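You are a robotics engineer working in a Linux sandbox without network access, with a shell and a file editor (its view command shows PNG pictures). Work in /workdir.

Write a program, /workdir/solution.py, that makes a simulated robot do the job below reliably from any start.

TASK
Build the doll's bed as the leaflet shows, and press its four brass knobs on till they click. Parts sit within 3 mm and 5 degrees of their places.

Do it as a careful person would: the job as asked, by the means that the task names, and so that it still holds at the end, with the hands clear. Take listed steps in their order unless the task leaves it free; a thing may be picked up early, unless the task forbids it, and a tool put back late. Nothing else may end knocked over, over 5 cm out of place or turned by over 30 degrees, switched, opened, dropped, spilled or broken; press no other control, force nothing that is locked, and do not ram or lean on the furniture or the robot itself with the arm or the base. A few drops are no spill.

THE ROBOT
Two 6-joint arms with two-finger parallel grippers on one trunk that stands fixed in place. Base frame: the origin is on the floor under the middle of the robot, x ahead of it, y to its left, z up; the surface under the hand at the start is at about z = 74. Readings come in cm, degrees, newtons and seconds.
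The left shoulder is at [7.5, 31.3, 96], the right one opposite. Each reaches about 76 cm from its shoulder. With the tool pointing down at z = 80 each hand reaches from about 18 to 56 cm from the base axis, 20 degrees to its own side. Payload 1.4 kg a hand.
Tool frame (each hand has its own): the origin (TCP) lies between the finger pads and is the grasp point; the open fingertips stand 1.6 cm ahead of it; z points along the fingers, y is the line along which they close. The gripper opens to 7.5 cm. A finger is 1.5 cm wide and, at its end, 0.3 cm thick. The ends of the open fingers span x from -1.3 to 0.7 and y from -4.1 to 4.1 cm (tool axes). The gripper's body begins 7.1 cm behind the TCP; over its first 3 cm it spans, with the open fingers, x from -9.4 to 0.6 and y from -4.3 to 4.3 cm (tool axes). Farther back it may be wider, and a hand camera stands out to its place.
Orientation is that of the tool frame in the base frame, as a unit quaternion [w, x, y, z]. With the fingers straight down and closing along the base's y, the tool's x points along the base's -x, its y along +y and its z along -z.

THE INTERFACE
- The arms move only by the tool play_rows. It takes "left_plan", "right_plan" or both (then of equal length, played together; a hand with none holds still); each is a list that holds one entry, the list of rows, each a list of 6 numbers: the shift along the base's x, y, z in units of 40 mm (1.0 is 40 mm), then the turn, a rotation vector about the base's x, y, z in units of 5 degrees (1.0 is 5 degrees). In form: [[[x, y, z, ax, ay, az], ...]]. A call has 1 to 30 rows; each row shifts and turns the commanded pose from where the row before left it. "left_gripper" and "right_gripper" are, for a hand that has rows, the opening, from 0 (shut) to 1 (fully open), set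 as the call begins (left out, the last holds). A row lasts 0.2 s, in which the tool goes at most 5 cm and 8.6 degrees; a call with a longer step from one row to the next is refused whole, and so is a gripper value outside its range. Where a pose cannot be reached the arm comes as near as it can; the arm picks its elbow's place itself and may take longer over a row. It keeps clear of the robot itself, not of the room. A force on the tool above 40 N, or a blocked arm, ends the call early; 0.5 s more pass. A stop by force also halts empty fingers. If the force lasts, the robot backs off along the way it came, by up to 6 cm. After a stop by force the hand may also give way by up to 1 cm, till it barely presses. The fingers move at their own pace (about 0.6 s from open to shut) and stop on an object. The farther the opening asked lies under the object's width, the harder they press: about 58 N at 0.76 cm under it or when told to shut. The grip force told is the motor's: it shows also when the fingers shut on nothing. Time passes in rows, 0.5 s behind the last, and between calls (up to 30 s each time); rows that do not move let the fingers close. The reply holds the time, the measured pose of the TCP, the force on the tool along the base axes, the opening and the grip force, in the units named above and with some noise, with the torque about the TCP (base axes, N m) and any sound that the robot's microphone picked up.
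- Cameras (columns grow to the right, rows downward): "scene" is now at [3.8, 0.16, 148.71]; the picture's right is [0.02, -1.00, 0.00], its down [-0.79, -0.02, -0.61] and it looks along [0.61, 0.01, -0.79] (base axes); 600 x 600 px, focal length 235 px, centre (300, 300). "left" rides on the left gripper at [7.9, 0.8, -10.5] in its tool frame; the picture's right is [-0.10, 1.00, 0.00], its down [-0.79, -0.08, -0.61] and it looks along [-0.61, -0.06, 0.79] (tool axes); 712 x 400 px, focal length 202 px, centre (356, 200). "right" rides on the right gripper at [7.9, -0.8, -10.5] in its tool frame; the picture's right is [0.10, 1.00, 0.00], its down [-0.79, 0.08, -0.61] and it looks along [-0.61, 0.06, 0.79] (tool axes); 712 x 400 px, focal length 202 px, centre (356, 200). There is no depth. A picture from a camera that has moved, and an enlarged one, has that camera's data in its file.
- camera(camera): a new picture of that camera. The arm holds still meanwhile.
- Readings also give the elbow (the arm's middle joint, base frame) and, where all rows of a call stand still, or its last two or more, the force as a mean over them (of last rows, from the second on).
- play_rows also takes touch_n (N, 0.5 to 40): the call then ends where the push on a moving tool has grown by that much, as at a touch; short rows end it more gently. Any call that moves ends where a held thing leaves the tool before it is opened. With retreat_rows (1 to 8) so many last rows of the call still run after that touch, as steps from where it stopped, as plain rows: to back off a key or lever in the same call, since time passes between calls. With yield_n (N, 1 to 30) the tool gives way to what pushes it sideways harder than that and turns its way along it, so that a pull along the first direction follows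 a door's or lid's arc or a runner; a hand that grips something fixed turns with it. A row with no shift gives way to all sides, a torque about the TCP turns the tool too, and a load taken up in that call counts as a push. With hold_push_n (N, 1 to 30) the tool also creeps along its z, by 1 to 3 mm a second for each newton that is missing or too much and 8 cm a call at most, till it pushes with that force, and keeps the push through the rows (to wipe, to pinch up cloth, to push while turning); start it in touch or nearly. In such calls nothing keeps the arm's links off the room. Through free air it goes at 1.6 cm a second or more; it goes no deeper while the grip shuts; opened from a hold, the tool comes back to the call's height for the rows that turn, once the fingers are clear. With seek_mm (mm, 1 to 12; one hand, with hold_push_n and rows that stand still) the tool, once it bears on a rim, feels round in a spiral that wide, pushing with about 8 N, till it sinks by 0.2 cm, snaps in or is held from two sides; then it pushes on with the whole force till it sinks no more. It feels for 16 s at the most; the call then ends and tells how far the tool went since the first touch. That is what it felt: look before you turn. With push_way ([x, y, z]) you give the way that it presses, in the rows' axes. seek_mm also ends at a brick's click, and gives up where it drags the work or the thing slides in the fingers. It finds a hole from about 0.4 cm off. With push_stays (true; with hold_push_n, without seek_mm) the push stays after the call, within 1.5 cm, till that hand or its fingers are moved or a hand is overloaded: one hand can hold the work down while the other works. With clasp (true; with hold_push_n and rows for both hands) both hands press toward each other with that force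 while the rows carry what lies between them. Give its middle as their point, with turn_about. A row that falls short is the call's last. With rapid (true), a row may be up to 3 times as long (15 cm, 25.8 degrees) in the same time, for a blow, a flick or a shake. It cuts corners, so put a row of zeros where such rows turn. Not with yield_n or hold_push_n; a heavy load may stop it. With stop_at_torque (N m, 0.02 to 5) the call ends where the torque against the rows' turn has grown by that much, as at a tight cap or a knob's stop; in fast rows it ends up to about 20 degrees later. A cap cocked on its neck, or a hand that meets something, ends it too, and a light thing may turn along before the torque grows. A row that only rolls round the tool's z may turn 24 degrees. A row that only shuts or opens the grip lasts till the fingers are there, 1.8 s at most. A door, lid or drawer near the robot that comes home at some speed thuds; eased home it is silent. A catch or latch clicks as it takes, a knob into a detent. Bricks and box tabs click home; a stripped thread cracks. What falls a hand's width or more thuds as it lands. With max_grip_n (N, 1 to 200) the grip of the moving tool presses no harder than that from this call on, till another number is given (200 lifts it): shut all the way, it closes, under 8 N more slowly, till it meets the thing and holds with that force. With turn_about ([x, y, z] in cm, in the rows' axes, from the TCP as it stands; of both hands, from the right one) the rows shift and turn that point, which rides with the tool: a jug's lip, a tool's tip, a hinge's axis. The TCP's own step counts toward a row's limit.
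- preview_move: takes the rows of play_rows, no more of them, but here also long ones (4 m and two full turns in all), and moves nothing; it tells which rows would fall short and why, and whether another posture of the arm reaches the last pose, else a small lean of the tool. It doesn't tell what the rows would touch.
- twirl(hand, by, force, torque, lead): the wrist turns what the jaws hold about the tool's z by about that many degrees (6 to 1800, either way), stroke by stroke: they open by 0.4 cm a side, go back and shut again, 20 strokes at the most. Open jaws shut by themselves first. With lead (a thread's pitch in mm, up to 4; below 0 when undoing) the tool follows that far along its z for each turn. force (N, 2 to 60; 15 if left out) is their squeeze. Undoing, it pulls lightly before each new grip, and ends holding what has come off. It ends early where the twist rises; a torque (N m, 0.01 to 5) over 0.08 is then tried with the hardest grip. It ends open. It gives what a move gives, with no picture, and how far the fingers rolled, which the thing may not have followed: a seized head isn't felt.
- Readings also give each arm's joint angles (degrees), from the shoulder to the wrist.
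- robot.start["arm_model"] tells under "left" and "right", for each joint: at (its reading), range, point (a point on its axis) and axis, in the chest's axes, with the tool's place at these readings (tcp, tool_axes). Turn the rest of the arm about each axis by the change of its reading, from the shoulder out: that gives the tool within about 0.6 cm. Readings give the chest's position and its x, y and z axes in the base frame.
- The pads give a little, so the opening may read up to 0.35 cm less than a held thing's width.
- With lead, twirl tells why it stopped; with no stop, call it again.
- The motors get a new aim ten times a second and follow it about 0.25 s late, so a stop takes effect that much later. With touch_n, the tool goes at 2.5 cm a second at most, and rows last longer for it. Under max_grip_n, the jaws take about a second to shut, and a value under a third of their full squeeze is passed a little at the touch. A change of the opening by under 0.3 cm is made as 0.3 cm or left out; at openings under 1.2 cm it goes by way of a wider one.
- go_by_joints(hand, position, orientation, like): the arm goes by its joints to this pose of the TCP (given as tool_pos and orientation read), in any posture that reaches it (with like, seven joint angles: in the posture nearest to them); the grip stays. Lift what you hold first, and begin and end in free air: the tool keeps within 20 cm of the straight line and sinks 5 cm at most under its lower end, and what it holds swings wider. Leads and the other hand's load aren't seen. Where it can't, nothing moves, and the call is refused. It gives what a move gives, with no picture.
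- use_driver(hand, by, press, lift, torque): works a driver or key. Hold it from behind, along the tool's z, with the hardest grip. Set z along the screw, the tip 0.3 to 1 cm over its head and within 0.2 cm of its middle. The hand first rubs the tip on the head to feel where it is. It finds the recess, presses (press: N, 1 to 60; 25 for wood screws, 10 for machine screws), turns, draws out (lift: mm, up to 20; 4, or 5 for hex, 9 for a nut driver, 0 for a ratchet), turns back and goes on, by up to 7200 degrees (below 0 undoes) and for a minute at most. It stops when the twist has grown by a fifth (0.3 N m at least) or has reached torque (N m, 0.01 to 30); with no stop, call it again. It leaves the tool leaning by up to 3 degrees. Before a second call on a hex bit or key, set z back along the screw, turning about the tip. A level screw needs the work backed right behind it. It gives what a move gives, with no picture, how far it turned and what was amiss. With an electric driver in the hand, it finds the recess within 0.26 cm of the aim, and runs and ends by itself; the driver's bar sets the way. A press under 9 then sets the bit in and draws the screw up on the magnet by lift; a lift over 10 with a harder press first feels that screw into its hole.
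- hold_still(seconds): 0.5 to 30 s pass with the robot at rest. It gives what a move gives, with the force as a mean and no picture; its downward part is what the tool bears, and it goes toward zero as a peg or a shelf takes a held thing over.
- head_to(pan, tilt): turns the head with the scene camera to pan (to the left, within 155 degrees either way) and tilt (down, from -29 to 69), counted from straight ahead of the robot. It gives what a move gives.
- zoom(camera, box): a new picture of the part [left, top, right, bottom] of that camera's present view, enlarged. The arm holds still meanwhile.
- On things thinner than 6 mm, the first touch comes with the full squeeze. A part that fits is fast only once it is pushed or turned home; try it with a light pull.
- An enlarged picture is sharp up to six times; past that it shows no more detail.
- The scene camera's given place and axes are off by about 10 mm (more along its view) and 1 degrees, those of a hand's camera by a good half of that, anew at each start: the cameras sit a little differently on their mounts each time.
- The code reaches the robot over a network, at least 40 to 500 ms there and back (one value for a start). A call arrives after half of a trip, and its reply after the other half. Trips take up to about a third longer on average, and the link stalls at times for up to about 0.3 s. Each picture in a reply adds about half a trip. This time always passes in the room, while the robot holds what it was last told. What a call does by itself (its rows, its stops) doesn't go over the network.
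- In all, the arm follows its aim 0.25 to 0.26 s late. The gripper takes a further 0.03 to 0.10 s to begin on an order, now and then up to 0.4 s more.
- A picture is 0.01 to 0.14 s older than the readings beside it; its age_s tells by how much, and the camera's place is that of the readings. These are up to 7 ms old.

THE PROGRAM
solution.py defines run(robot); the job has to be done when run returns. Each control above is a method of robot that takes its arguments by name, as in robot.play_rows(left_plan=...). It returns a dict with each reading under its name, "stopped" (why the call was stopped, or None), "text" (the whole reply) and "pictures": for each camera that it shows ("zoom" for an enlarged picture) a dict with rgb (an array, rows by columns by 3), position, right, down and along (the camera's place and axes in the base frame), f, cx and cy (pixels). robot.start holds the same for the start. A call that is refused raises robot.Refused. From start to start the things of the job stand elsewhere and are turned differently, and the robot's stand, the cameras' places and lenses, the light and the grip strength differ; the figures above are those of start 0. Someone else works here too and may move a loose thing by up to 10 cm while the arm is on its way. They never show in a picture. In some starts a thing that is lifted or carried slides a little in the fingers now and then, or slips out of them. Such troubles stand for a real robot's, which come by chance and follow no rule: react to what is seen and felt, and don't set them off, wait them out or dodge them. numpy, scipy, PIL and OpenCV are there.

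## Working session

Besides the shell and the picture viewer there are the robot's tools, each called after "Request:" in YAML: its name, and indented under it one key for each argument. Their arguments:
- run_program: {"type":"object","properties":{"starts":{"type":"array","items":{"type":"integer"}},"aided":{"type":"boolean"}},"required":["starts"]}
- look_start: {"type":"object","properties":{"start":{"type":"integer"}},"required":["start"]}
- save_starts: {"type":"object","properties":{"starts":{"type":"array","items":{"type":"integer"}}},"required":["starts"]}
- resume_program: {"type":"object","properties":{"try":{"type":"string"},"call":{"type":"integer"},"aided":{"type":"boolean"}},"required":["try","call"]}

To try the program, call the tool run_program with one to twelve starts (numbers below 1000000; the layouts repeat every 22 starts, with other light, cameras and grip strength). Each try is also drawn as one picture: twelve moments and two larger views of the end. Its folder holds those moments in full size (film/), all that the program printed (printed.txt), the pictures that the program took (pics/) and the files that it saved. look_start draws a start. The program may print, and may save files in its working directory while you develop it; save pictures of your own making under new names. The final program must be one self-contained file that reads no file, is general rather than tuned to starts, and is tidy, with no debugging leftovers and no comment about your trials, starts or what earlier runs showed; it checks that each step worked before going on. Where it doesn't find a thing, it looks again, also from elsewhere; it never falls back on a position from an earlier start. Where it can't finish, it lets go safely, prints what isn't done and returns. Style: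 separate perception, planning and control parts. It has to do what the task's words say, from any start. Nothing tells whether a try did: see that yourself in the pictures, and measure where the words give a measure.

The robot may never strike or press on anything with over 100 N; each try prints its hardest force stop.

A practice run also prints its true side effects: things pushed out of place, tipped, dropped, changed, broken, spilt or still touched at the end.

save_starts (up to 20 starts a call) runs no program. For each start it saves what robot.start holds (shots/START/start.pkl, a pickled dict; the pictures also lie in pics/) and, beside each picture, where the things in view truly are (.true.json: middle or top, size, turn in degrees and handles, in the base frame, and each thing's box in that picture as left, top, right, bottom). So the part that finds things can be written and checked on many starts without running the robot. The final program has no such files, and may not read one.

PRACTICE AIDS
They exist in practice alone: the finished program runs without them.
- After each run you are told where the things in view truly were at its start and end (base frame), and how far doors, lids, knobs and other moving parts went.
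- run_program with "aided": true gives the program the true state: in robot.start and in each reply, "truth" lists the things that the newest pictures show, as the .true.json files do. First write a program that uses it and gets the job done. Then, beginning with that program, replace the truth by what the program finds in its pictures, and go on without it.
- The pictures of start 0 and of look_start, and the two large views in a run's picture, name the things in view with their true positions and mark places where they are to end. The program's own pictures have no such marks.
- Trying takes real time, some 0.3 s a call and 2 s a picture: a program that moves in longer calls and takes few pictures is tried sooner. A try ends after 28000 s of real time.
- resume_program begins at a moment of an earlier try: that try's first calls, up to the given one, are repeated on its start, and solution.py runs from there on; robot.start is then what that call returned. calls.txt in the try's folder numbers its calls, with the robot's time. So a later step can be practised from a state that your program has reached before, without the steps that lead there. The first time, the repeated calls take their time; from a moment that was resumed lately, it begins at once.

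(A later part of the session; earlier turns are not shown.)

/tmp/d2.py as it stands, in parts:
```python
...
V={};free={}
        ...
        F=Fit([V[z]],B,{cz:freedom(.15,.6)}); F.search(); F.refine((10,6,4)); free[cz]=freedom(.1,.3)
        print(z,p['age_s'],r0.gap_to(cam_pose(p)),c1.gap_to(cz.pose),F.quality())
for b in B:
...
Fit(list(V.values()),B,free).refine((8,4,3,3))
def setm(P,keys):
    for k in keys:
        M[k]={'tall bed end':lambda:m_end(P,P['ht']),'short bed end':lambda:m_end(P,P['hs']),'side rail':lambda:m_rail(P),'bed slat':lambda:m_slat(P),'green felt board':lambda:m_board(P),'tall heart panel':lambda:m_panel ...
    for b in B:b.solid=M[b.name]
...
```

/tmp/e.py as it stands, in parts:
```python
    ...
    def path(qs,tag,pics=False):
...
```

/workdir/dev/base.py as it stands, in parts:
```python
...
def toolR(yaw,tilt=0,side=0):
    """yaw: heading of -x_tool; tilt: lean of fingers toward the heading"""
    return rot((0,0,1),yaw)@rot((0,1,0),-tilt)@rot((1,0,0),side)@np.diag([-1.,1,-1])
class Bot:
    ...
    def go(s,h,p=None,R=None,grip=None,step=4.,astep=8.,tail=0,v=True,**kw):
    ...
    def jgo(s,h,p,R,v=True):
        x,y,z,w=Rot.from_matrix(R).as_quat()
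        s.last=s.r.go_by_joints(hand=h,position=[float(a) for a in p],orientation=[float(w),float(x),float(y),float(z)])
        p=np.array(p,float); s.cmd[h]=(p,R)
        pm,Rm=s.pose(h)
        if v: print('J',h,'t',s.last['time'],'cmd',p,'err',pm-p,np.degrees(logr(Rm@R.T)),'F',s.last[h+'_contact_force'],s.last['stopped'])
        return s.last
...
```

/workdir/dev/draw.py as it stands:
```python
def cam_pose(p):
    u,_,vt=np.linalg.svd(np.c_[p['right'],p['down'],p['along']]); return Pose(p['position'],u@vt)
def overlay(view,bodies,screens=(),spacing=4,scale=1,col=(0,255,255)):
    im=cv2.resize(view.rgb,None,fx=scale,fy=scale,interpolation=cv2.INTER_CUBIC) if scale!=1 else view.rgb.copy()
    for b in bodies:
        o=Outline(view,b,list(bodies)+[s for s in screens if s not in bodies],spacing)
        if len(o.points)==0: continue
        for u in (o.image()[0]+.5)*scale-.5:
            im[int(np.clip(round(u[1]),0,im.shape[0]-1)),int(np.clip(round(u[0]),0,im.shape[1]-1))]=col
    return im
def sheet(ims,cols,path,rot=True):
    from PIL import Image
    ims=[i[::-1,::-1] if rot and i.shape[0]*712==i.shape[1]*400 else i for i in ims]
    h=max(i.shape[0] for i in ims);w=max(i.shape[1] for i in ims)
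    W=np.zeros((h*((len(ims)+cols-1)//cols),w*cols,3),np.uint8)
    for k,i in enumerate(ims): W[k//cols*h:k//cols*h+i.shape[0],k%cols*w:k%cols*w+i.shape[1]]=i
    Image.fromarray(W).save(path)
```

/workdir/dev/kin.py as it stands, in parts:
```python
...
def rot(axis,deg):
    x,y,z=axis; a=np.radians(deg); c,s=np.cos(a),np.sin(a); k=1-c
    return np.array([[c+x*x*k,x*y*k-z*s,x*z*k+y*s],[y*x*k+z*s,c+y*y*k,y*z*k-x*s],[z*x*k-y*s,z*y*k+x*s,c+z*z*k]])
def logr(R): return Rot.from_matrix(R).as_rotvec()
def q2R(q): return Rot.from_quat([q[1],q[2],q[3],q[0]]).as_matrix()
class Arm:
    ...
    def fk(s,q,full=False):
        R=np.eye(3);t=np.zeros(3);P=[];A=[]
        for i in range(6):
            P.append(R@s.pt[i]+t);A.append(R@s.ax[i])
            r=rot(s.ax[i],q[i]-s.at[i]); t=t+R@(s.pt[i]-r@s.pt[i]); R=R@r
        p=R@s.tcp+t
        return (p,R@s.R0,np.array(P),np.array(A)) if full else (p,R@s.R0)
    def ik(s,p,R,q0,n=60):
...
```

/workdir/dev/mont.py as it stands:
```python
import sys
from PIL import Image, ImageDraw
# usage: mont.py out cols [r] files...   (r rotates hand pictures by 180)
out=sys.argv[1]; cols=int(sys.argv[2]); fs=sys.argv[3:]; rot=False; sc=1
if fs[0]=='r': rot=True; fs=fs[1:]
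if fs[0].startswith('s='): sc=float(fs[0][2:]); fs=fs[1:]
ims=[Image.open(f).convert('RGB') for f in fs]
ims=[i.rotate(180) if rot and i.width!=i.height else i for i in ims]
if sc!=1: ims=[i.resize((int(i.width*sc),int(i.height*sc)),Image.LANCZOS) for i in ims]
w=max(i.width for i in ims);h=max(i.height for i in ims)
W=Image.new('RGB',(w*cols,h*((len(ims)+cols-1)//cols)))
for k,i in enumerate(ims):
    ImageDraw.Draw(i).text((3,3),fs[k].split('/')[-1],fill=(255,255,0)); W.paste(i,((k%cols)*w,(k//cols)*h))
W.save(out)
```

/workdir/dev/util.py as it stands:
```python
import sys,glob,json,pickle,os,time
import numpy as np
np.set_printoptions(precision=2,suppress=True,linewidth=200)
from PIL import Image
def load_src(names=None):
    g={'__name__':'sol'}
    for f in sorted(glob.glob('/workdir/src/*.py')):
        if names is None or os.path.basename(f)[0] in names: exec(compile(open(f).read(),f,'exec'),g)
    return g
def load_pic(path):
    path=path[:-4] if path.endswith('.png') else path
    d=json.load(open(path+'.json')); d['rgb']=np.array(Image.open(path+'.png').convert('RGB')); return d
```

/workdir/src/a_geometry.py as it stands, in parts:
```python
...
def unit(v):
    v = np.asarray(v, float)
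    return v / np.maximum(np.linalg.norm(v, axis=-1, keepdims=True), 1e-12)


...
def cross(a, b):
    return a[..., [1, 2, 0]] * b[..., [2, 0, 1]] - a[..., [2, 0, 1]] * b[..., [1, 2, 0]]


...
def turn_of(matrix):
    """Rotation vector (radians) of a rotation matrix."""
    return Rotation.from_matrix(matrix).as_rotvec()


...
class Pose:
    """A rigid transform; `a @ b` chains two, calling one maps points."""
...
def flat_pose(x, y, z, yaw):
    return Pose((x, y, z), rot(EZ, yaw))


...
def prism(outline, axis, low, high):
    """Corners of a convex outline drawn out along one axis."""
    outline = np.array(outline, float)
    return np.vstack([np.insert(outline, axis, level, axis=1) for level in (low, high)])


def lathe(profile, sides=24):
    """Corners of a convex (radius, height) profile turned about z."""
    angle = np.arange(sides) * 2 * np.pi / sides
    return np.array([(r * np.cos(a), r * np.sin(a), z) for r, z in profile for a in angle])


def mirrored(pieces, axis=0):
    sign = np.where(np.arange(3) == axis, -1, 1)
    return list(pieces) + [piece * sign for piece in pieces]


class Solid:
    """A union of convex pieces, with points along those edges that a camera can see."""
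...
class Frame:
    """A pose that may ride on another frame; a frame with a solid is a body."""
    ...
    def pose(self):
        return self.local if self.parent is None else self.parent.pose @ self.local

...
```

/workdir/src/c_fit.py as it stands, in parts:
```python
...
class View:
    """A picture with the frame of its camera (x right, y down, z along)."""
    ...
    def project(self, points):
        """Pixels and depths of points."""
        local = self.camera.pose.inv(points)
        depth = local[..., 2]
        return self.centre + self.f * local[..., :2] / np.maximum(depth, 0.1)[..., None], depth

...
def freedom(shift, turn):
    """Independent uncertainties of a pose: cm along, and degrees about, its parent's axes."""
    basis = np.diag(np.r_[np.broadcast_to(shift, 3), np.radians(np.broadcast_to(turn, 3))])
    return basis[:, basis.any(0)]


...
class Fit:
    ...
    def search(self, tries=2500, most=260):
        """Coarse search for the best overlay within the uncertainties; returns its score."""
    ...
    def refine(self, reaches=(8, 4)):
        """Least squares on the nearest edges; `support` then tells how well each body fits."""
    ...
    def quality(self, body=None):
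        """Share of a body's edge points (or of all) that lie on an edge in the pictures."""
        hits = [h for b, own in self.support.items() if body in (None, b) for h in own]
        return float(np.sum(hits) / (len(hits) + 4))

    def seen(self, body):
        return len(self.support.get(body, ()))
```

View /tmp/o.png

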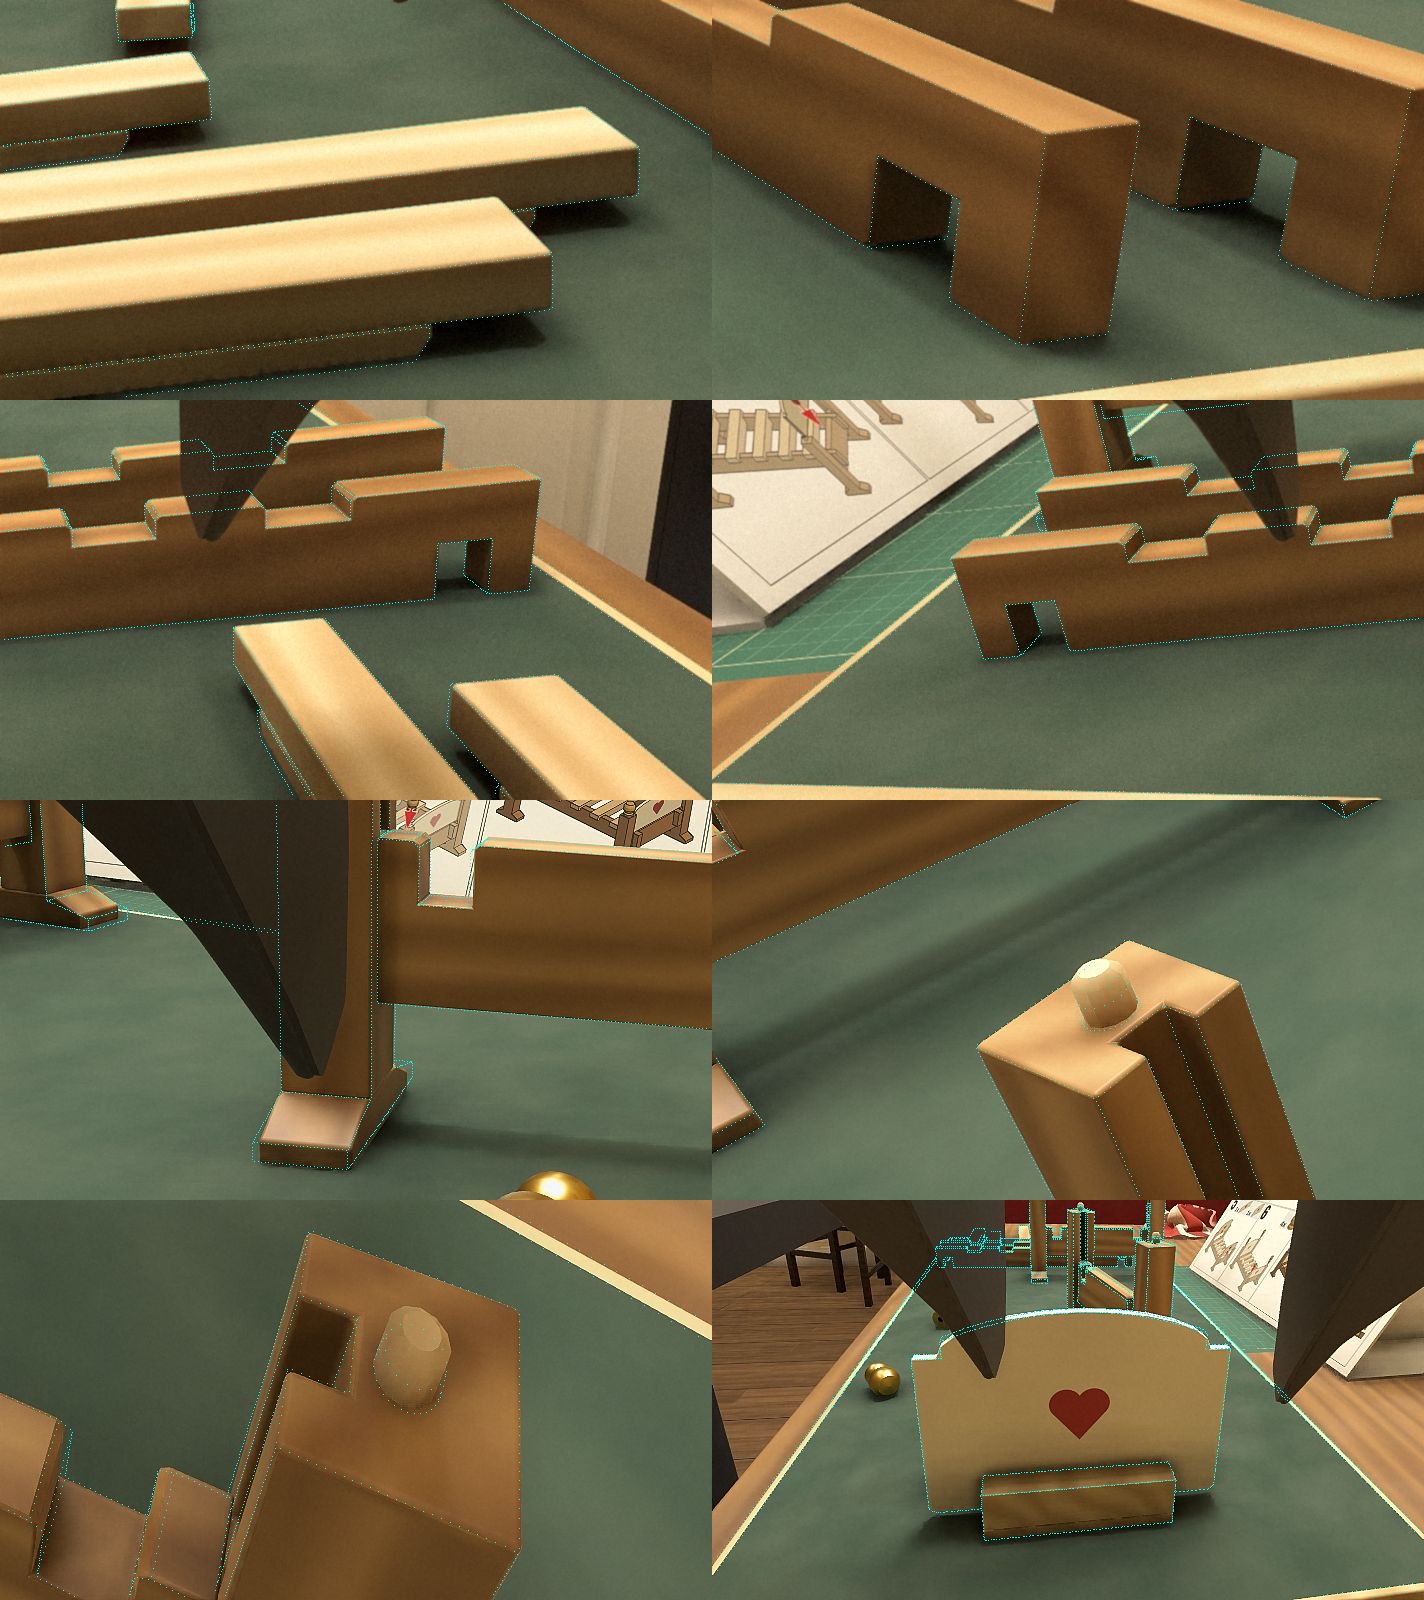

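```bash
cd /workdir && cat >> dev/draw.py <<'E'
def rectify(view,pose,axis,level,r0,r1,ppc=100,grid=.5):
    a=np.arange(r0[0],r0[1],1/ppc); b=np.arange(r1[1],r1[0],-1/ppc); A,Bq=np.meshgrid(a,b)
    P=np.insert(np.stack([A,Bq],-1),axis,level,axis=-1)
    px=view.project(pose(P))[0].astype(np.float32)
    im=cv2.remap(view.rgb,px,None,cv2.INTER_CUBIC); im=(255*(im/255.)**.7).astype(np.uint8); ov=im.copy()
    for x in np.arange(np.ceil(r0[0]/grid)*grid,r0[1],grid):
        u=int(round((x-r0[0])*ppc)); cv2.line(ov,(u,0),(u,len(b)),(0,255,255),1); cv2.putText(im,'%g'%round(x,2),(u+2,10),0,.35,(255,255,255))
    for y in np.arange(np.ceil(r1[0]/grid)*grid,r1[1],grid):
        u=int(round((r1[1]-y)*ppc)); cv2.line(ov,(0,u),(len(a),u),(0,255,255),1); cv2.putText(im,'%g'%round(y,2),(0,u-2),0,.35,(255,255,255))
    return cv2.addWeighted(im,.65,ov,.35,0)
E
python3 - <<'E'
s=open('/tmp/d2.py').read()
s=s[:s.index('def setm')].replace("print(z,","0 and print(z,")
s+='''
b={x.name:x for x in B[::-1]}
rail=[x for x in B if x.name=='side rail' and x.pose.p[1]>25][0]; slat=[x for x in B if x.name=='bed slat' and x.pose.p[0]<37][0]
se=b['short bed end'].pose
sheet([rectify(V[25],se,1,.6,(3.5,8.5),(3,7.6)),rectify(V[33],se,2,12.6,(-9.9,-7.1),(-1.3,1.3),170,.2),rectify(V[32],se,2,12.6,(7.1,9.9),(-1.3,1.3),170,.2),
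rectify(V[14],rail.pose,1,.6,(-15.5,-8),(-.3,3.3),66),rectify(V[5],slat.pose,1,-1,(3,7.5),(-.5,2),110,.25),rectify(V[25],se,0,7.4,(-3,3),(-.5,3),80),
rectify(V[33],se,1,0,(-9.5,-7.5),(12,13.8),250,.1),rectify(V[39],b['tall heart panel'].pose,1,-.3,(-8.3,8.3),(-.5,11.6),30,1),rectify(V['023_right'],b['short heart panel'].pose,1,.3,(-8.3,8.3),(-.5,7),30,1)],3,'/tmp/o.png')
'''
open('/tmp/d3.py','w').write(s)
E
python3 /tmp/d3.py "dict(gx=8,gz=7.2,f0=.5,nx=5.8,pa=6.6,qs=4.7)"
```

```text
(no output)
```

View /tmp/o.png

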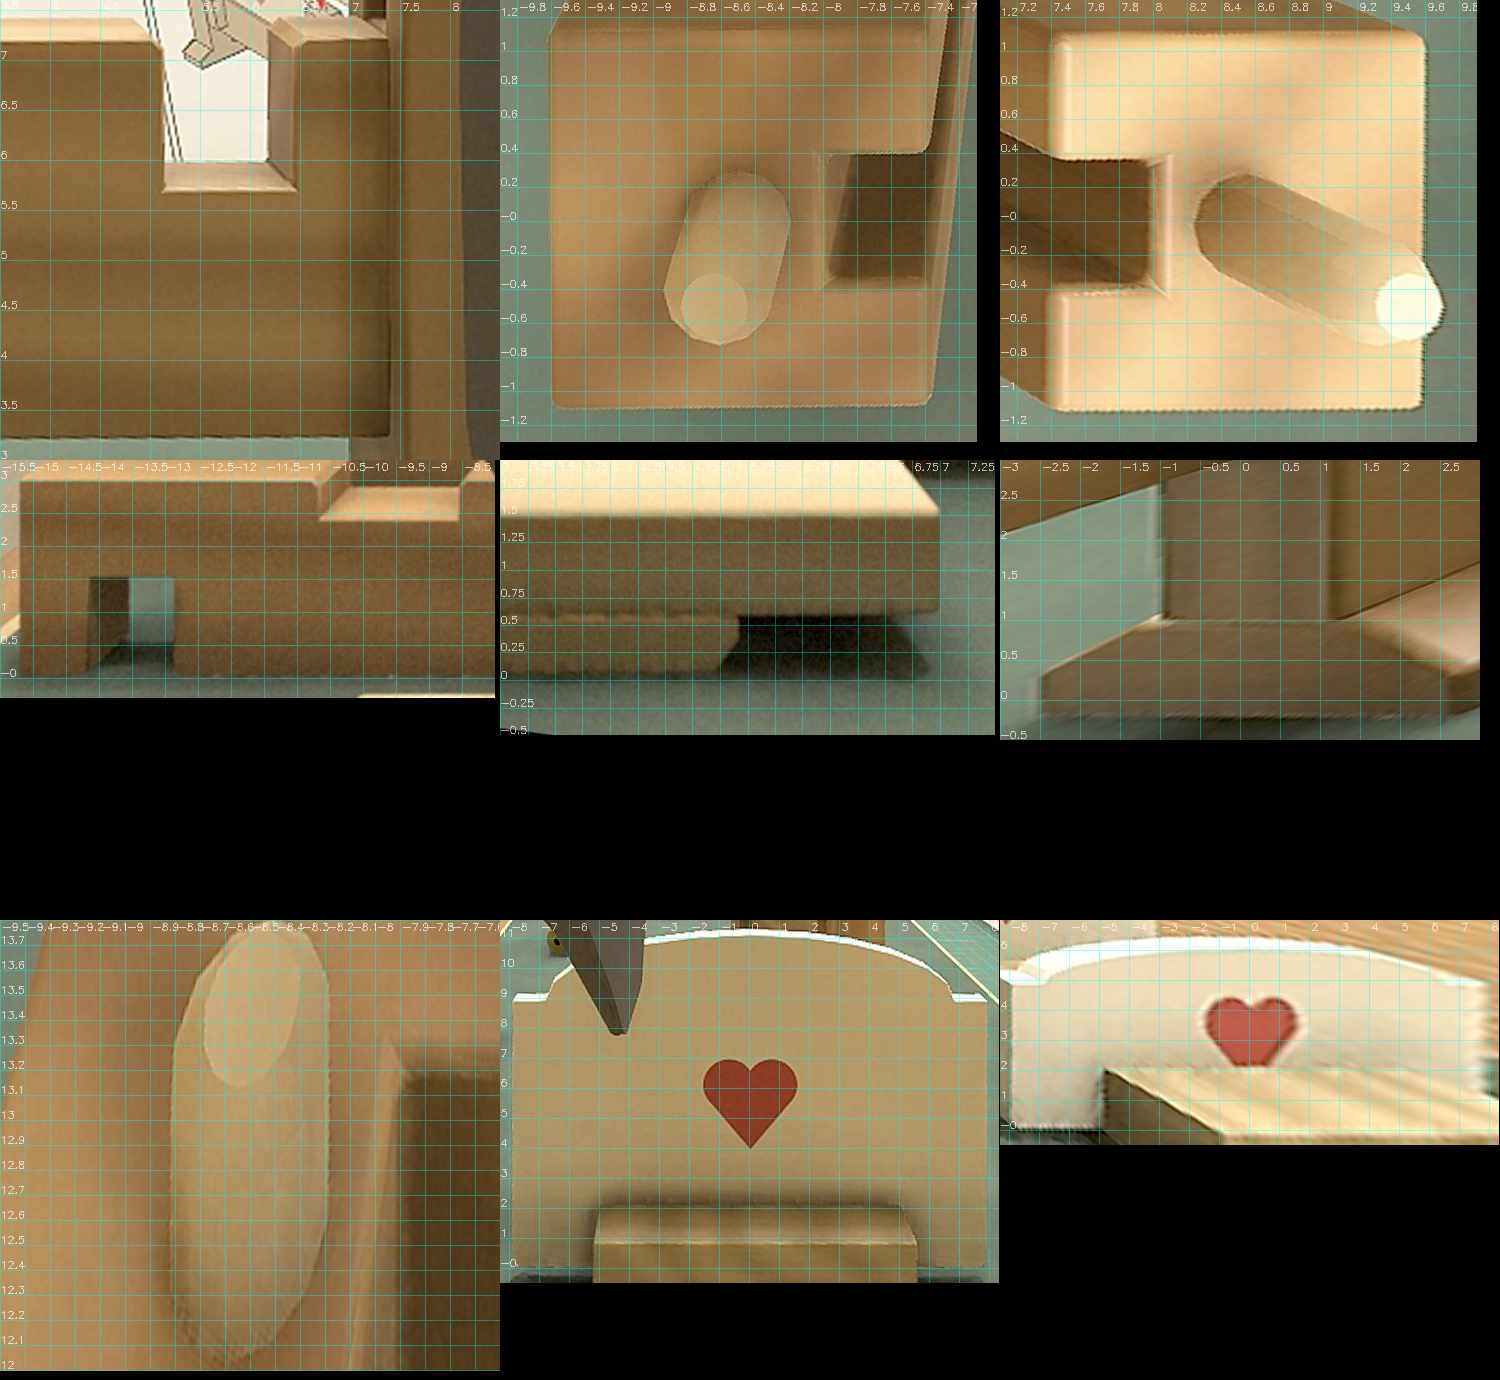

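```bash
cd /workdir && cat > /tmp/d4.py <<'E'
import sys; sys.path.insert(0,'/workdir/dev')
from util import *
globals().update({k:v for k,v in load_src('ac').items() if k!='__name__'})
exec(open('/workdir/dev/draw.py').read())
cams=pickle.load(open('/tmp/cams.pkl','rb'));D='/workdir/runs/006_start0/pics/'
def knob(pr):
    return Solid([lathe(pr[:3],32),lathe(pr[2:],32)],sharp=60)
pr=eval(sys.argv[1]); K=knob(pr); ims=[]
for z,n,c,ax in((27,'023_right',(34.7,-20.9,76),(-.5,-.85,0)),(28,'023_right',(37.5,-5.6,76),(.9,.4,0)),(40,'038_right',(44.5,-46.8,75.4),(0,.3,-.95))):
    p=load_pic(D+'%03d_zoom'%z); cam=Frame(Pose(*cams[n])@cam_pose(load_pic(D+n)).inv@cam_pose(p)); v=View(p,cam)
    best=None
    for yaw in range(0,360,20):
        a=rot(EZ,yaw)@unit(ax); x=unit(np.cross(a,EZ)); R=np.c_[x,np.cross(a,x),a]
        b=Frame(Pose(c,R),None,knob([(r,h-1.4) for r,h in pr]) if best is None else best[1].solid)
        F=Fit([v],[b],{b:freedom(.2,(4,4,8))},spacing=8); F.search(800); F.refine((14,8,5))
        if best is None or F.quality()>best[0]: best=(F.quality(),b)
    b=best[1]; print(best[0],b.pose.p,b.pose.R[:,2])
    ims.append(overlay(v,[b],spacing=2))
    if z==27:
        d=b.pose.inv(cam.pose.p); ps=b.pose@Pose(R=rot(EZ,np.degrees(np.arctan2(d[1],d[0])))); side=rectify(v,ps,0,0,(-1.4,1.4),(-1.6,1.6),130,.2)
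sheet(ims+[side],2,'/tmp/o.png')
E
python3 /tmp/d4.py "[(.95,0),(.95,.3),(.62,.7),(.93,1.15),(1.1,1.7),(1.0,2.2),(.75,2.6),(.35,2.8)]"
```

```text
0.9318997432883 [ 34.32 -20.98  76.05] [ 0.54 -0.84 -0.  ]
0.941475476356056 [37.05 -5.71 76.03] [0.38 0.92 0.01]
0.9325029643257413 [ 44.51 -46.95  75.6 ] [-0.3  -0.11 -0.95]
```

View /tmp/o.png

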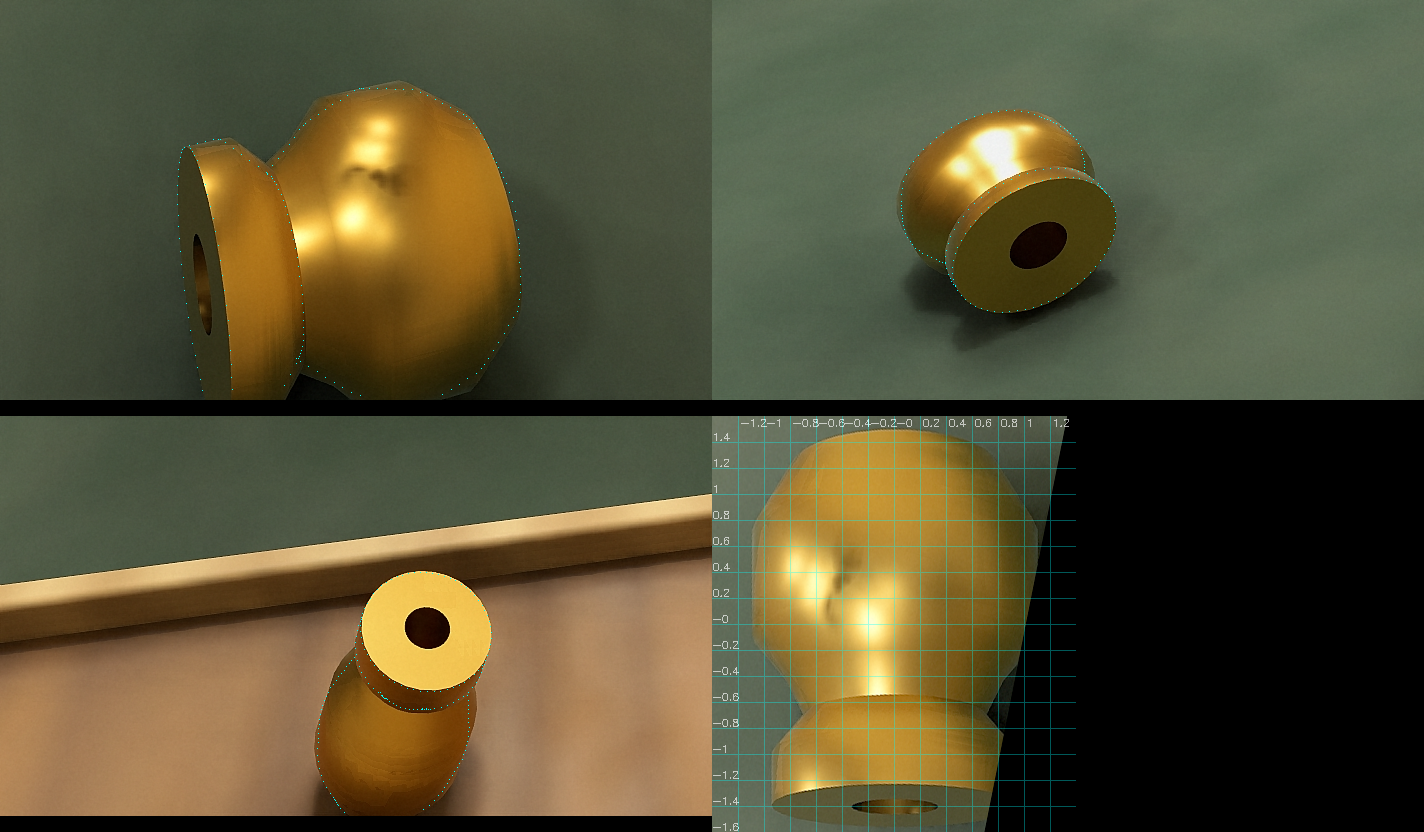

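```bash
cd /workdir && cat > src/b_models.py <<'E'


# ======================================================================================
# Models of the parts (x along a part, z up, origin under its middle) and of the bed
# ======================================================================================

BOARD_HALF, BOARD_THICK, BOARD_RIM = np.array([18.0, 44.0]), 0.9, 0.4
END_SPACING, RAIL_X, RAIL_Z, BAR_TOP = 27.0, 5.8, 4.2, 7.2
SLAT_PITCH, SLAT_Z = 4.8, 6.0
PEG_X, PEG_HEIGHT, KNOB_MIDDLE = 8.55, 0.7, 1.7
POST_TOP = {"tall": 16.6, "short": 12.6}


def ring(radius, z, normal, sides=16):
    points = lathe([(radius, z)], sides)
    return [(points[k - 1], points[k], normal) for k in range(sides)]


def end_solid(top):
    notch_in, notch_out = RAIL_X - 0.68, RAIL_X + 0.68
    half = [box(8.0, 9.6, -1.1, 1.1, 1.0, top),
            box(7.4, 8.0, 0.37, 1.1, 1.0, top),
            box(7.4, 8.0, -1.1, -0.37, 1.0, top),
            box(7.4, 8.0, -0.37, 0.37, 1.0, BAR_TOP),
            prism([(-2.6, 0), (2.6, 0), (2.6, 0.45), (1.1, 1), (-1.1, 1), (-2.6, 0.45)], 0, 7.4, 9.6),
            prism([(notch_out, 5.7), (7.4, 5.7), (7.4, BAR_TOP), (notch_out + 0.15, BAR_TOP),
                   (notch_out, 7.05)], 1, -0.6, 0.6),
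            lathe([(0.3, top), (0.3, top + 0.55), (0.19, top + PEG_HEIGHT)], 16) + (PEG_X, 0, 0)]
    side = [(notch_in, 5.7), (notch_in, 7.05), (notch_in - 0.15, BAR_TOP)]
    bar = [box(-7.4, 7.4, -0.6, 0.6, 3.2, 5.7),
           prism(side + [(-x, z) for x, z in side], 1, -0.6, 0.6)]
    return Solid(mirrored(half) + bar)


def rail_solid():
    def tooth(x0, x1, bevel):
        return prism([(x0, 2.4), (x1, 2.4), (x1, 2.85), (x1 - bevel, 3), (x0 + 0.15, 3), (x0, 2.85)],
                     1, -0.6, 0.6)

    half = [box(14.18, 15.2, -0.6, 0.6, 0, 1.5), tooth(1.07, SLAT_PITCH - 1.07, 0.15),
            tooth(SLAT_PITCH + 1.07, 2 * SLAT_PITCH - 1.07, 0.15), tooth(2 * SLAT_PITCH + 1.07, 15.2, 0)]
    return Solid(mirrored(half) + [box(-12.82, 12.82, -0.6, 0.6, 0, 1.5),
                                   box(-15.2, 15.2, -0.6, 0.6, 1.5, 2.4)])


def slat_solid():
    boss = [(-4.92, 0), (4.92, 0), (5.12, 0.3), (5.12, 0.6), (-5.12, 0.6), (-5.12, 0.3)]
    return Solid([box(-7, 7, -1, 1, 0.6, 1.5), prism(boss, 1, -1, 1)])


def panel_solid(shoulder, top, heart_tip):
    arch = [(6.6 * np.cos(a), shoulder + (top - shoulder) * np.sin(a))
            for a in np.linspace(0, np.pi, 17)]
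    plate = [(-7.7, 0), (7.7, 0), (7.9, 0.25), (7.9, shoulder), (-7.9, shoulder), (-7.9, 0.25)]
    lobe = [(0, 0)] + [(0.72 + 0.85 * np.cos(a), 2.13 + 0.85 * np.sin(a))
                       for a in np.radians(np.linspace(-41, 148, 9))]
    heart = [((sx * a[0], 0.302 * sy, heart_tip + a[1]), (sx * b[0], 0.302 * sy, heart_tip + b[1]),
              (0, sy, 0)) for a, b in zip(lobe, lobe[1:]) for sx in (-1, 1) for sy in (-1, 1)]
    return Solid([prism(plate, 1, -0.3, 0.3), prism(arch, 1, -0.3, 0.3)], heart)


def knob_solid():
    """The knob has its origin in the middle of the ball and its hole toward -z."""
    base = [(0.9, 0), (0.9, 0.45), (0.7, 0.75)]
    ball = [(0.7, 0.75), (1.1, 1.35), (1.1, 2.1), (0.7, 2.68), (0.35, 2.8)]
    return Solid([lathe(profile, 32) - (0, 0, KNOB_MIDDLE) for profile in (base, ball)],
                 ring(0.33, -KNOB_MIDDLE, (0, 0, -1)), sharp=60)


def board_solid():
    """The board has its origin in the middle of the felt."""
    (x, y), (a, b) = BOARD_HALF, BOARD_HALF - BOARD_RIM
    felt = [(-a, -b, 0), (a, -b, 0), (a, b, 0), (-a, b, 0)]
    return Solid([box(-x, x, -y, y, -BOARD_THICK, 0)],
                 [(felt[k - 1], felt[k], (0, 0, 1)) for k in range(4)], spacing=0.25)


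def holder_solid():
    return Solid(mirrored([box(-5, 5, 2.9, 4.5, 0.6, 2.8)], 1)
                 + [box(-5, 5, -2.1, 2.1, 0.6, 2.8), box(-5, 5, -4.5, 4.5, 0, 0.6)])


SOLIDS = {"tall end": end_solid(POST_TOP["tall"]), "short end": end_solid(POST_TOP["short"]),
          "rail": rail_solid(), "slat": slat_solid(), "knob": knob_solid(),
          "tall panel": panel_solid(8.9, 11.1, 4.0), "short panel": panel_solid(4.9, 6.1, 1.5),
          "holder": holder_solid(), "board": board_solid()}
E
cat > dev/truth.py <<'E'
KIND={'tall bed end':'tall end','short bed end':'short end','side rail':'rail','bed slat':'slat','green felt board':'board','tall heart panel':'tall panel','short heart panel':'short panel','panel holder':'holder','bed knob':'knob'}
def truth_all(s):
    th={}
    for c in ['scene','left','right']:
        for t in json.load(open(f'/workdir/shots/{s%22}/pics/000_{c}.true.json'))['things']: th[(t['name'],tuple(t['centre']))]=t
    th=list(th.values()); tp=[t for t in th if t['name']=='tall heart panel'][0]['centre']; bx,by=tp[0]+.5,tp[1]+36
    th=[t for t in th if t['name'] not in('tall bed end','green felt board','panel holder')]
    th+=[dict(name='tall bed end',centre=[bx+7,by+13.5,83.5],yaw=-90,tilt=0,foot_top_z=[74.9,92.2]),dict(name='green felt board',centre=[bx,by,74.4],yaw=-90,tilt=0,foot_top_z=[74.9,74.9]),dict(name='panel holder',centre=[bx-.5,by-33.5,76.3],yaw=-90,tilt=0,foot_top_z=[74.9,77.7])]
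    return th
def true_bodies(s):
    B=[]
    for t in truth_all(s):
        if t['name']!='bed knob' and t['tilt']==0:
            k=KIND[t['name']]
            f=Frame(flat_pose(*t['centre'][:2],t['foot_top_z'][0],t['yaw']+(0 if k in('rail','slat') else 90)),None,SOLIDS[k]); f.name=k; B.append(f)
    return B
E
cat > dev/env.py <<'E'
import os; os.environ['OMP_NUM_THREADS']=os.environ['OPENBLAS_NUM_THREADS']='1'
from util import *
globals().update({k:v for k,v in load_src().items() if k!='__name__'})
exec(open('/workdir/dev/draw.py').read()); exec(open('/workdir/dev/truth.py').read())
E
cat > /tmp/f.py <<'E'
import sys; sys.path.insert(0,'/workdir/dev')
from env import *
out={}
for s in (1,12,17,18):
    L=pickle.load(open(f'/workdir/runs/007_start{s}/log.pkl','rb')); B=true_bodies(s)
    for h in('left','right'):
        rows=[]
        for d in L:
            if 'pics' not in d: continue
            p=d['pics'][h]; c=Frame(cam_pose(p)); v=View(p,c); c0=c.pose
            F=Fit([v],B,{c:freedom(.8,2.5)}); sc=F.search(6000); F.refine((6,3,3))
            rows.append(dict(tag=d['tag'],read=(c0.p,c0.R),true=(c.pose.p,c.pose.R),q=d[h+'_joint angles'],qc=d['qc'][h],tp=d[h+'_tool_pos'],tq=d[h+'_orientation'],quality=F.quality(),n=sum(map(len,F.support.values()))))
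            if s==17 and h=='left': print(d['tag'],round(F.quality(),2),(c0.inv@c.pose).p,np.degrees(turn_of((c0.inv@c.pose).R)))
        out[s,h]=rows
pickle.dump(out,open('/tmp/arm.pkl','wb'))
E
python3 /tmp/f.py
cat > /tmp/g.py <<'E'
import sys,pickle; sys.path.insert(0,'/workdir/dev')
from kin import *
from scipy.optimize import least_squares
np.set_printoptions(precision=2,suppress=True,linewidth=200,floatmode='fixed',sign=' ')
IX=[0,1,3,4,5,6]
D=pickle.load(open('/tmp/arm.pkl','rb'))
for (s,h),rows in D.items():
    st=pickle.load(open(f'/workdir/shots/{s}/start.pkl','rb')); A=Arm(st['arm_model'][h],np.array([0,0,96.]))
    R0=q2R(st[h+'_orientation']); p=st['pictures'][h]; u,_,vt=np.linalg.svd(np.c_[p['right'],p['down'],p['along']])
    Mp,MR=R0.T@(p['position']-st[h+'_tool_pos']),R0.T@u@vt
    rows=[r for r in rows if r['quality']>.62 and r['n']>150]; X=[];Y=[];Q=[]
    for r in rows:
        R=r['read'][1]@MR.T; p=r['read'][0]-R@Mp; q,_=A.ik(p,R,np.array(r['q'])[IX]); pp,RR,P,Ax=A.fk(q,True); c=r['read'][0]
        J=np.vstack([np.cross(Ax,c-P).T,Ax.T*20])*np.pi/180; Q.append(q)
        Jm=np.zeros((6,6)); Jm[:3,:3]=R; Jm[3:,3:]=R*20*np.pi/180
        com=pp+R@[-4.4,0,-10]; g=np.cross(Ax,com-P)@[0,0,-1.]/20
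        X.append(np.c_[J,Jm,J*g]); Y.append(np.r_[r['true'][0]-c,20*logr(r['true'][1]@r['read'][1].T)])
    sig=np.r_[[2.]*6,[.4]*3,[.5]*3,[1.]*6]
    Xa=np.vstack(X)*sig;Ya=np.concatenate(Y); x=np.linalg.solve(Xa.T@Xa/.15**2+np.eye(18),Xa.T@Ya/.15**2)*sig
    print(s,h,len(rows),'off',x[:6],'mount',x[6:12],'grav',x[12:])
    res=np.array([np.linalg.solve(Xi[:,:6],Yi-Xi@x) for Xi,Yi in zip(X,Y)]); print('    joint res',res.std(0),' cart',np.array([Yi-Xi@x for Xi,Yi in zip(X,Y)]).std(0))
    if s==17:
        for r,q,e in zip(rows,Q,res): print('      ',r['tag'],e,r['qc']-q)
E
python3 /tmp/g.py
```

```text
start 0.69 [ 0.1  -0.07 -0.85] [-2.39 -1.85  2.94]
up 0.72 [ 0.09 -0.16 -0.9 ] [-2.43 -1.93  2.69]
dn 0.73 [ 0.02 -0.04 -0.88] [-2.53 -1.84  2.84]
dn 0.71 [ 0.   -0.24 -0.88] [-2.72 -1.69  3.03]
up 0.72 [ 0.12 -0.11 -0.87] [-2.46 -2.    2.57]
dither 0.72 [ 0.12 -0.03 -0.82] [-2.41 -1.83  2.6 ]
far 0.59 [ 0.01 -0.03 -0.92] [-0.8   0.2   4.18]
far 0.61 [ 0.43 -0.35 -0.89] [-2.29 -1.69  3.44]
far 0.63 [ 0.12  0.26 -0.84] [-1.97 -1.53  2.75]
far 0.69 [ 0.  -0.1 -0.8] [-2.76 -1.94  2.97]
far 0.67 [-0.03  0.06 -0.77] [-1.34 -0.69  3.66]
far 0.73 [ 0.48 -0.43 -1.22] [-2.12 -2.99  0.82]
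far 0.69 [ 0.35 -0.38 -0.83] [-2.5  -1.78  1.88]
far 0.59 [-0.25 -0.12 -0.95] [-1.3  -0.17  3.41]
far 0.71 [ 0.35 -0.24 -0.87] [-2.28 -3.24  3.37]
far 0.67 [ 0.27 -0.25 -0.78] [-2.65 -2.68  2.11]
far 0.63 [-0.02 -0.07 -0.81] [-1.09  0.15  4.29]
far 0.66 [ 0.54 -0.18 -0.95] [-2.12 -2.57  2.39]
1 left 18 off [-1.12  0.46 -1.22  0.45 -1.83  2.87] mount [-0.04  0.31 -0.24  0.08 -0.09 -0.28] grav [ 0.00 -0.03  0.59  0.18  0.27  0.00]
    joint res [ 0.20  0.25  0.39  0.26  0.29  0.24]  cart [ 0.09  0.08  0.10  0.08  0.06  0.08]
1 right 18 off [-0.98 -4.47  3.18 -2.81 -2.68  2.08] mount [ 0.55  0.09 -0.18  0.10 -0.17  0.09] grav [ 0.00  1.14 -0.76  1.25  0.56 -0.00]
    joint res [ 0.56  0.32  0.57  0.56  0.44  0.56]  cart [ 0.08  0.23  0.16  0.09  0.07  0.06]
12 left 18 off [-0.17 -0.75 -1.12  0.15 -1.39 -1.47] mount [-0.10  0.10  0.02  0.66 -0.19  0.06] grav [ 0.00  0.23  0.81 -0.04  0.49  0.00]
    joint res [ 0.27  0.32  0.59  0.46  0.34  0.22]  cart [ 0.09  0.09  0.15  0.10  0.08  0.06]
12 right 18 off [ 0.05  0.06  0.56 -0.85  0.11  0.37] mount [-0.93  0.23  0.51  0.07  0.14 -0.03] grav [ 0.00  0.10  0.34 -0.17  0.22 -0.00]
    joint res [ 0.34  0.38  0.48  0.35  0.31  0.26]  cart [ 0.11  0.16  0.07  0.09  0.08  0.04]
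17 left 15 off [ 0.38 -2.89  0.53 -0.49  0.06 -2.68] mount [ 0.68 -0.22  0.03  0.14 -0.31  0.25] grav [ 0.00  0.68 -0.32  0.62  1.18  0.00]
    joint res [ 0.26  0.45  0.80  0.64  0.45  0.53]  cart [ 0.13  0.15  0.13  0.12  0.11  0.20]
       start [ 0.18  0.12 -0.24  0.13  0.21  0.06] [-0.00 -1.21  0.57 -0.97 -0.39  0.75]
       up [ 0.16 -0.09  0.12 -0.00  0.13  0.11] [ 0.53 -1.35  0.85 -1.15  1.10  0.61]
       dn [ 0.35 -0.04 -0.15  0.09  0.32  0.24] [-0.41  0.96 -1.52  1.30 -1.06 -0.83]
       dn [ 0.25 -0.42  0.54 -0.49  0.32  0.23] [-0.17  1.16 -1.63  1.51 -0.75 -0.50]
       up [ 0.06  0.01 -0.06  0.07 -0.05  0.07] [ 0.43 -1.52  0.95 -1.32  1.00  0.74]
       dither [ 0.13  0.20 -0.31  0.17  0.17  0.18] [ 0.13 -0.62  0.28 -0.31  0.01  0.01]
       far [ 0.23  0.40 -0.95  0.98 -0.24  0.41] [ 0.22 -1.52  1.05 -1.51  1.09 -0.73]
       far [ 0.46 -0.11  0.15 -0.38 -0.03  0.03] [-0.23  1.15 -1.38  1.30  0.99  0.99]
       far [ 0.20  0.23 -0.38  0.34  1.03  0.79] [ 0.58 -1.11  0.47 -1.13 -1.38 -1.04]
       far [ 0.08 -1.44  2.41 -1.52 -0.45 -0.07] [-0.18  1.29 -1.34  1.29  1.16  1.04]
       far [-0.37 -0.38  1.04 -0.89  0.51  0.30] [ 0.50  0.09 -1.30  1.25 -1.32 -0.91]
       far [-0.08 -0.16  0.46 -0.17 -0.64 -1.33] [ 0.13  1.01 -1.19 -1.31  1.41  1.93]
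       far [-0.12  0.37 -0.51  0.10 -0.43 -0.28] [ 0.20 -0.99  0.39  1.56  1.04  0.86]
       far [-0.36 -0.54  0.90 -1.33  0.21  0.71] [-0.06  1.12 -1.35  1.47 -1.23 -1.28]
       far [-0.39  0.28 -0.45  0.45 -0.69 -0.89] [ 0.50 -1.48  0.78 -1.22  1.60  1.38]
17 right 15 off [-0.15  0.02  0.09 -0.70 -0.15  1.50] mount [-0.60  0.35  0.16  0.37  0.02 -0.01] grav [ 0.00  0.12  0.18  0.07  0.39  0.00]
    joint res [ 0.22  0.30  0.35  0.21  0.34  0.31]  cart [ 0.09  0.09  0.11  0.08  0.05  0.07]
       start [-0.06 -0.20  0.31 -0.11  0.14 -0.30] [-0.02 -1.27  1.02 -1.38 -0.26  0.84]
       up [-0.22 -0.42  0.62 -0.37 -0.02 -0.15] [ 0.39 -1.37  1.05 -1.27  0.89  0.44]
       dn [-0.01 -0.26  0.33 -0.27  0.13 -0.09] [-0.45  0.86 -1.22  1.04 -0.99 -0.92]
       dn [ 0.07 -0.19  0.20 -0.16  0.18 -0.00] [-0.43  0.87 -1.30  1.07 -0.80 -0.81]
       up [-0.23 -0.28  0.50 -0.30 -0.02 -0.20] [ 0.49 -1.55  1.08 -1.24  0.93  0.69]
       dither [-0.19  0.01 -0.03  0.01  0.02 -0.15] [ 0.14 -0.39  0.08 -0.14  0.14  0.13]
       far [ 0.10 -0.10  0.04  0.08 -0.03 -0.06] [-0.53  0.97 -1.25  0.37  0.75  0.75]
       far [ 0.20  0.07 -0.10  0.02  0.28  0.20] [-0.15 -1.34  1.21  1.06 -0.87 -0.72]
       far [-0.18  0.81 -0.83  0.43 -0.44 -0.31] [-0.51 -1.13  1.00 -1.21  0.70  0.65]
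       far [ 0.66 -0.26 -0.22  0.09  0.96  1.00] [ 0.49  0.65 -1.32  1.04 -0.66 -0.73]
       far [ 0.11 -0.03 -0.03 -0.04 -0.16 -0.06] [-0.43  1.27 -1.54 -1.15  0.74  0.78]
       far [ 0.14  0.12  0.03 -0.08 -0.03  0.30] [-0.38 -1.57  0.60 -0.98  0.46 -0.96]
       far [-0.03  0.39 -0.43  0.21 -0.01  0.15] [-0.27 -1.52  0.70  0.25 -1.02 -0.89]
       far [-0.12 -0.09 -0.04  0.07 -0.17  0.03] [-0.11  0.72 -0.99  0.90  0.84  0.55]
       far [-0.05  0.19  0.17 -0.35 -0.61 -0.10] [-0.37 -1.23  1.04 -1.36  0.79  0.97]
18 left 18 off [-0.99  1.85 -2.27  1.33 -2.48  0.24] mount [ 0.33  0.18 -1.71  0.00 -0.16 -0.07] grav [ 0.00 -0.42  1.42 -0.31  0.13 -0.00]
    joint res [ 0.23  0.36  0.64  0.49  0.18  0.21]  cart [ 0.09  0.12  0.13  0.06  0.08  0.05]
18 right 18 off [-0.43  4.90 -2.89  1.52  0.46  0.77] mount [-0.90 -0.36 -0.62 -0.33  0.81  0.19] grav [ 0.00 -1.25  1.80 -1.33  0.19 -0.00]
    joint res [ 0.67  0.40  0.85  0.80  0.32  0.57]  cart [ 0.12  0.32  0.24  0.11  0.12  0.06]
```

```bash
cd /workdir
cat > /tmp/e.py <<'E'
import pickle,time
IX=[0,1,3,4,5,6]
def run(robot):
    t00=time.time()
    b=Bot(robot); H=['left','right']
    A={h:Arm(robot.start['arm_model'][h],np.array([0,0,96.])) for h in H}
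    log=[]
    def qm(h):
        q=np.array(b.last[h+'_joint angles'])[IX]; p,R,P,Ax=A[h].fk(q,True); pm,Rm=b.pose(h)
        J=np.vstack([np.cross(Ax,p-P).T*np.pi/180/.012,Ax.T/.05,np.eye(6)/.04]); e=np.r_[(pm-p)/.012,np.degrees(logr(Rm@R.T))/.05,np.zeros(6)]
        return q+np.linalg.lstsq(J,e,rcond=None)[0]
    qc={}
    for h,s in zip(H,(1,-1)):
        p=np.array([42,s*20,98.]);R=toolR(-s*20,25)
        b.jgo(h,p,R,v=False); qc[h]=A[h].ik(p,R,qm(h))[0]
    def path(qs,tag):
        a={}; q0={h:qm(h) for h in H}
        for h in H:
            p0,R0=A[h].fk(qc[h]); rows=[]
            for q in qs[h]:
                p,R=A[h].fk(q); rows.append([*map(float,(p-p0)/4),*map(float,np.degrees(logr(R@R0.T))/5)]); p0,R0=p,R
            a[h+'_plan']=[rows]; qc[h]=qs[h][-1]
        b.last=robot.play_rows(**a)
        if 'out of reach' in b.last['text'] or b.last['stopped']: print(tag,b.last['text'])
        log.append(dict(tag=tag,t=b.last['time'],q0=q0,q={h:qm(h) for h in H},qs=qs))
    path({h:[qc[h]]*2 for h in H},'rest')
    bias=np.array([0,-.2,-.15,0,0,0]); f=np.array([.45,1.35,1.3,1.7,1.0,.85])
    path({h:[qm(h)+bias] for h in H},'centre')
    for name,mask in (('146',[1,0,0,1,0,1]),('25',[0,1,0,0,1,0]),('3',[0,0,1,0,0,0])):
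        mask=np.array(mask,float)
        for hold in (2,3):
          for sg in (1,-1):
            for ex in ((0,.2,.4,.6,1.) if hold==2 else (0,.3,.6)):
                if name=='3' and hold==3: continue
                path({h:[qm(h)+bias+sg*mask*(f+ex)]*hold+[qm(h)+bias] for h in H},(name,hold,sg,ex))
    path({h:[qc[h]]*2 for h in H},'rest')
    pickle.dump(log,open('log.pkl','wb'))
    for h in H: b.cmd[h]=A[h].fk(qc[h])
    G=[]
    def shot(cam,box=None):
        r=robot.zoom(camera=cam,box=box) if box else robot.camera(camera=cam)
        G.append(dict(cam=cam,pic=list(r['pictures'].values())[0],last={k:v for k,v in b.last.items() if k not in('pictures','truth')}))
    b.jgo('left',[36,14,97],toolR(0,0),v=False); b.jgo('right',[34,-8,100],toolR(75,65),v=False)
    for yaw,g in ((0,1),(0,.5),(0,.0),(-45,.5),(-85,1),(50,1)):
        b.go('left',R=toolR(yaw,0),grip=g,tail=5,v=False)
        shot('right'); shot('right',[213,60,498,220]); shot('left'); shot('left',[196,150,516,330])
    pickle.dump(G,open('grip.pkl','wb'))
    print('real',time.time()-t00)
E
cat dev/kin.py dev/base.py /tmp/e.py > solution.py
```

```text
(no output)
```

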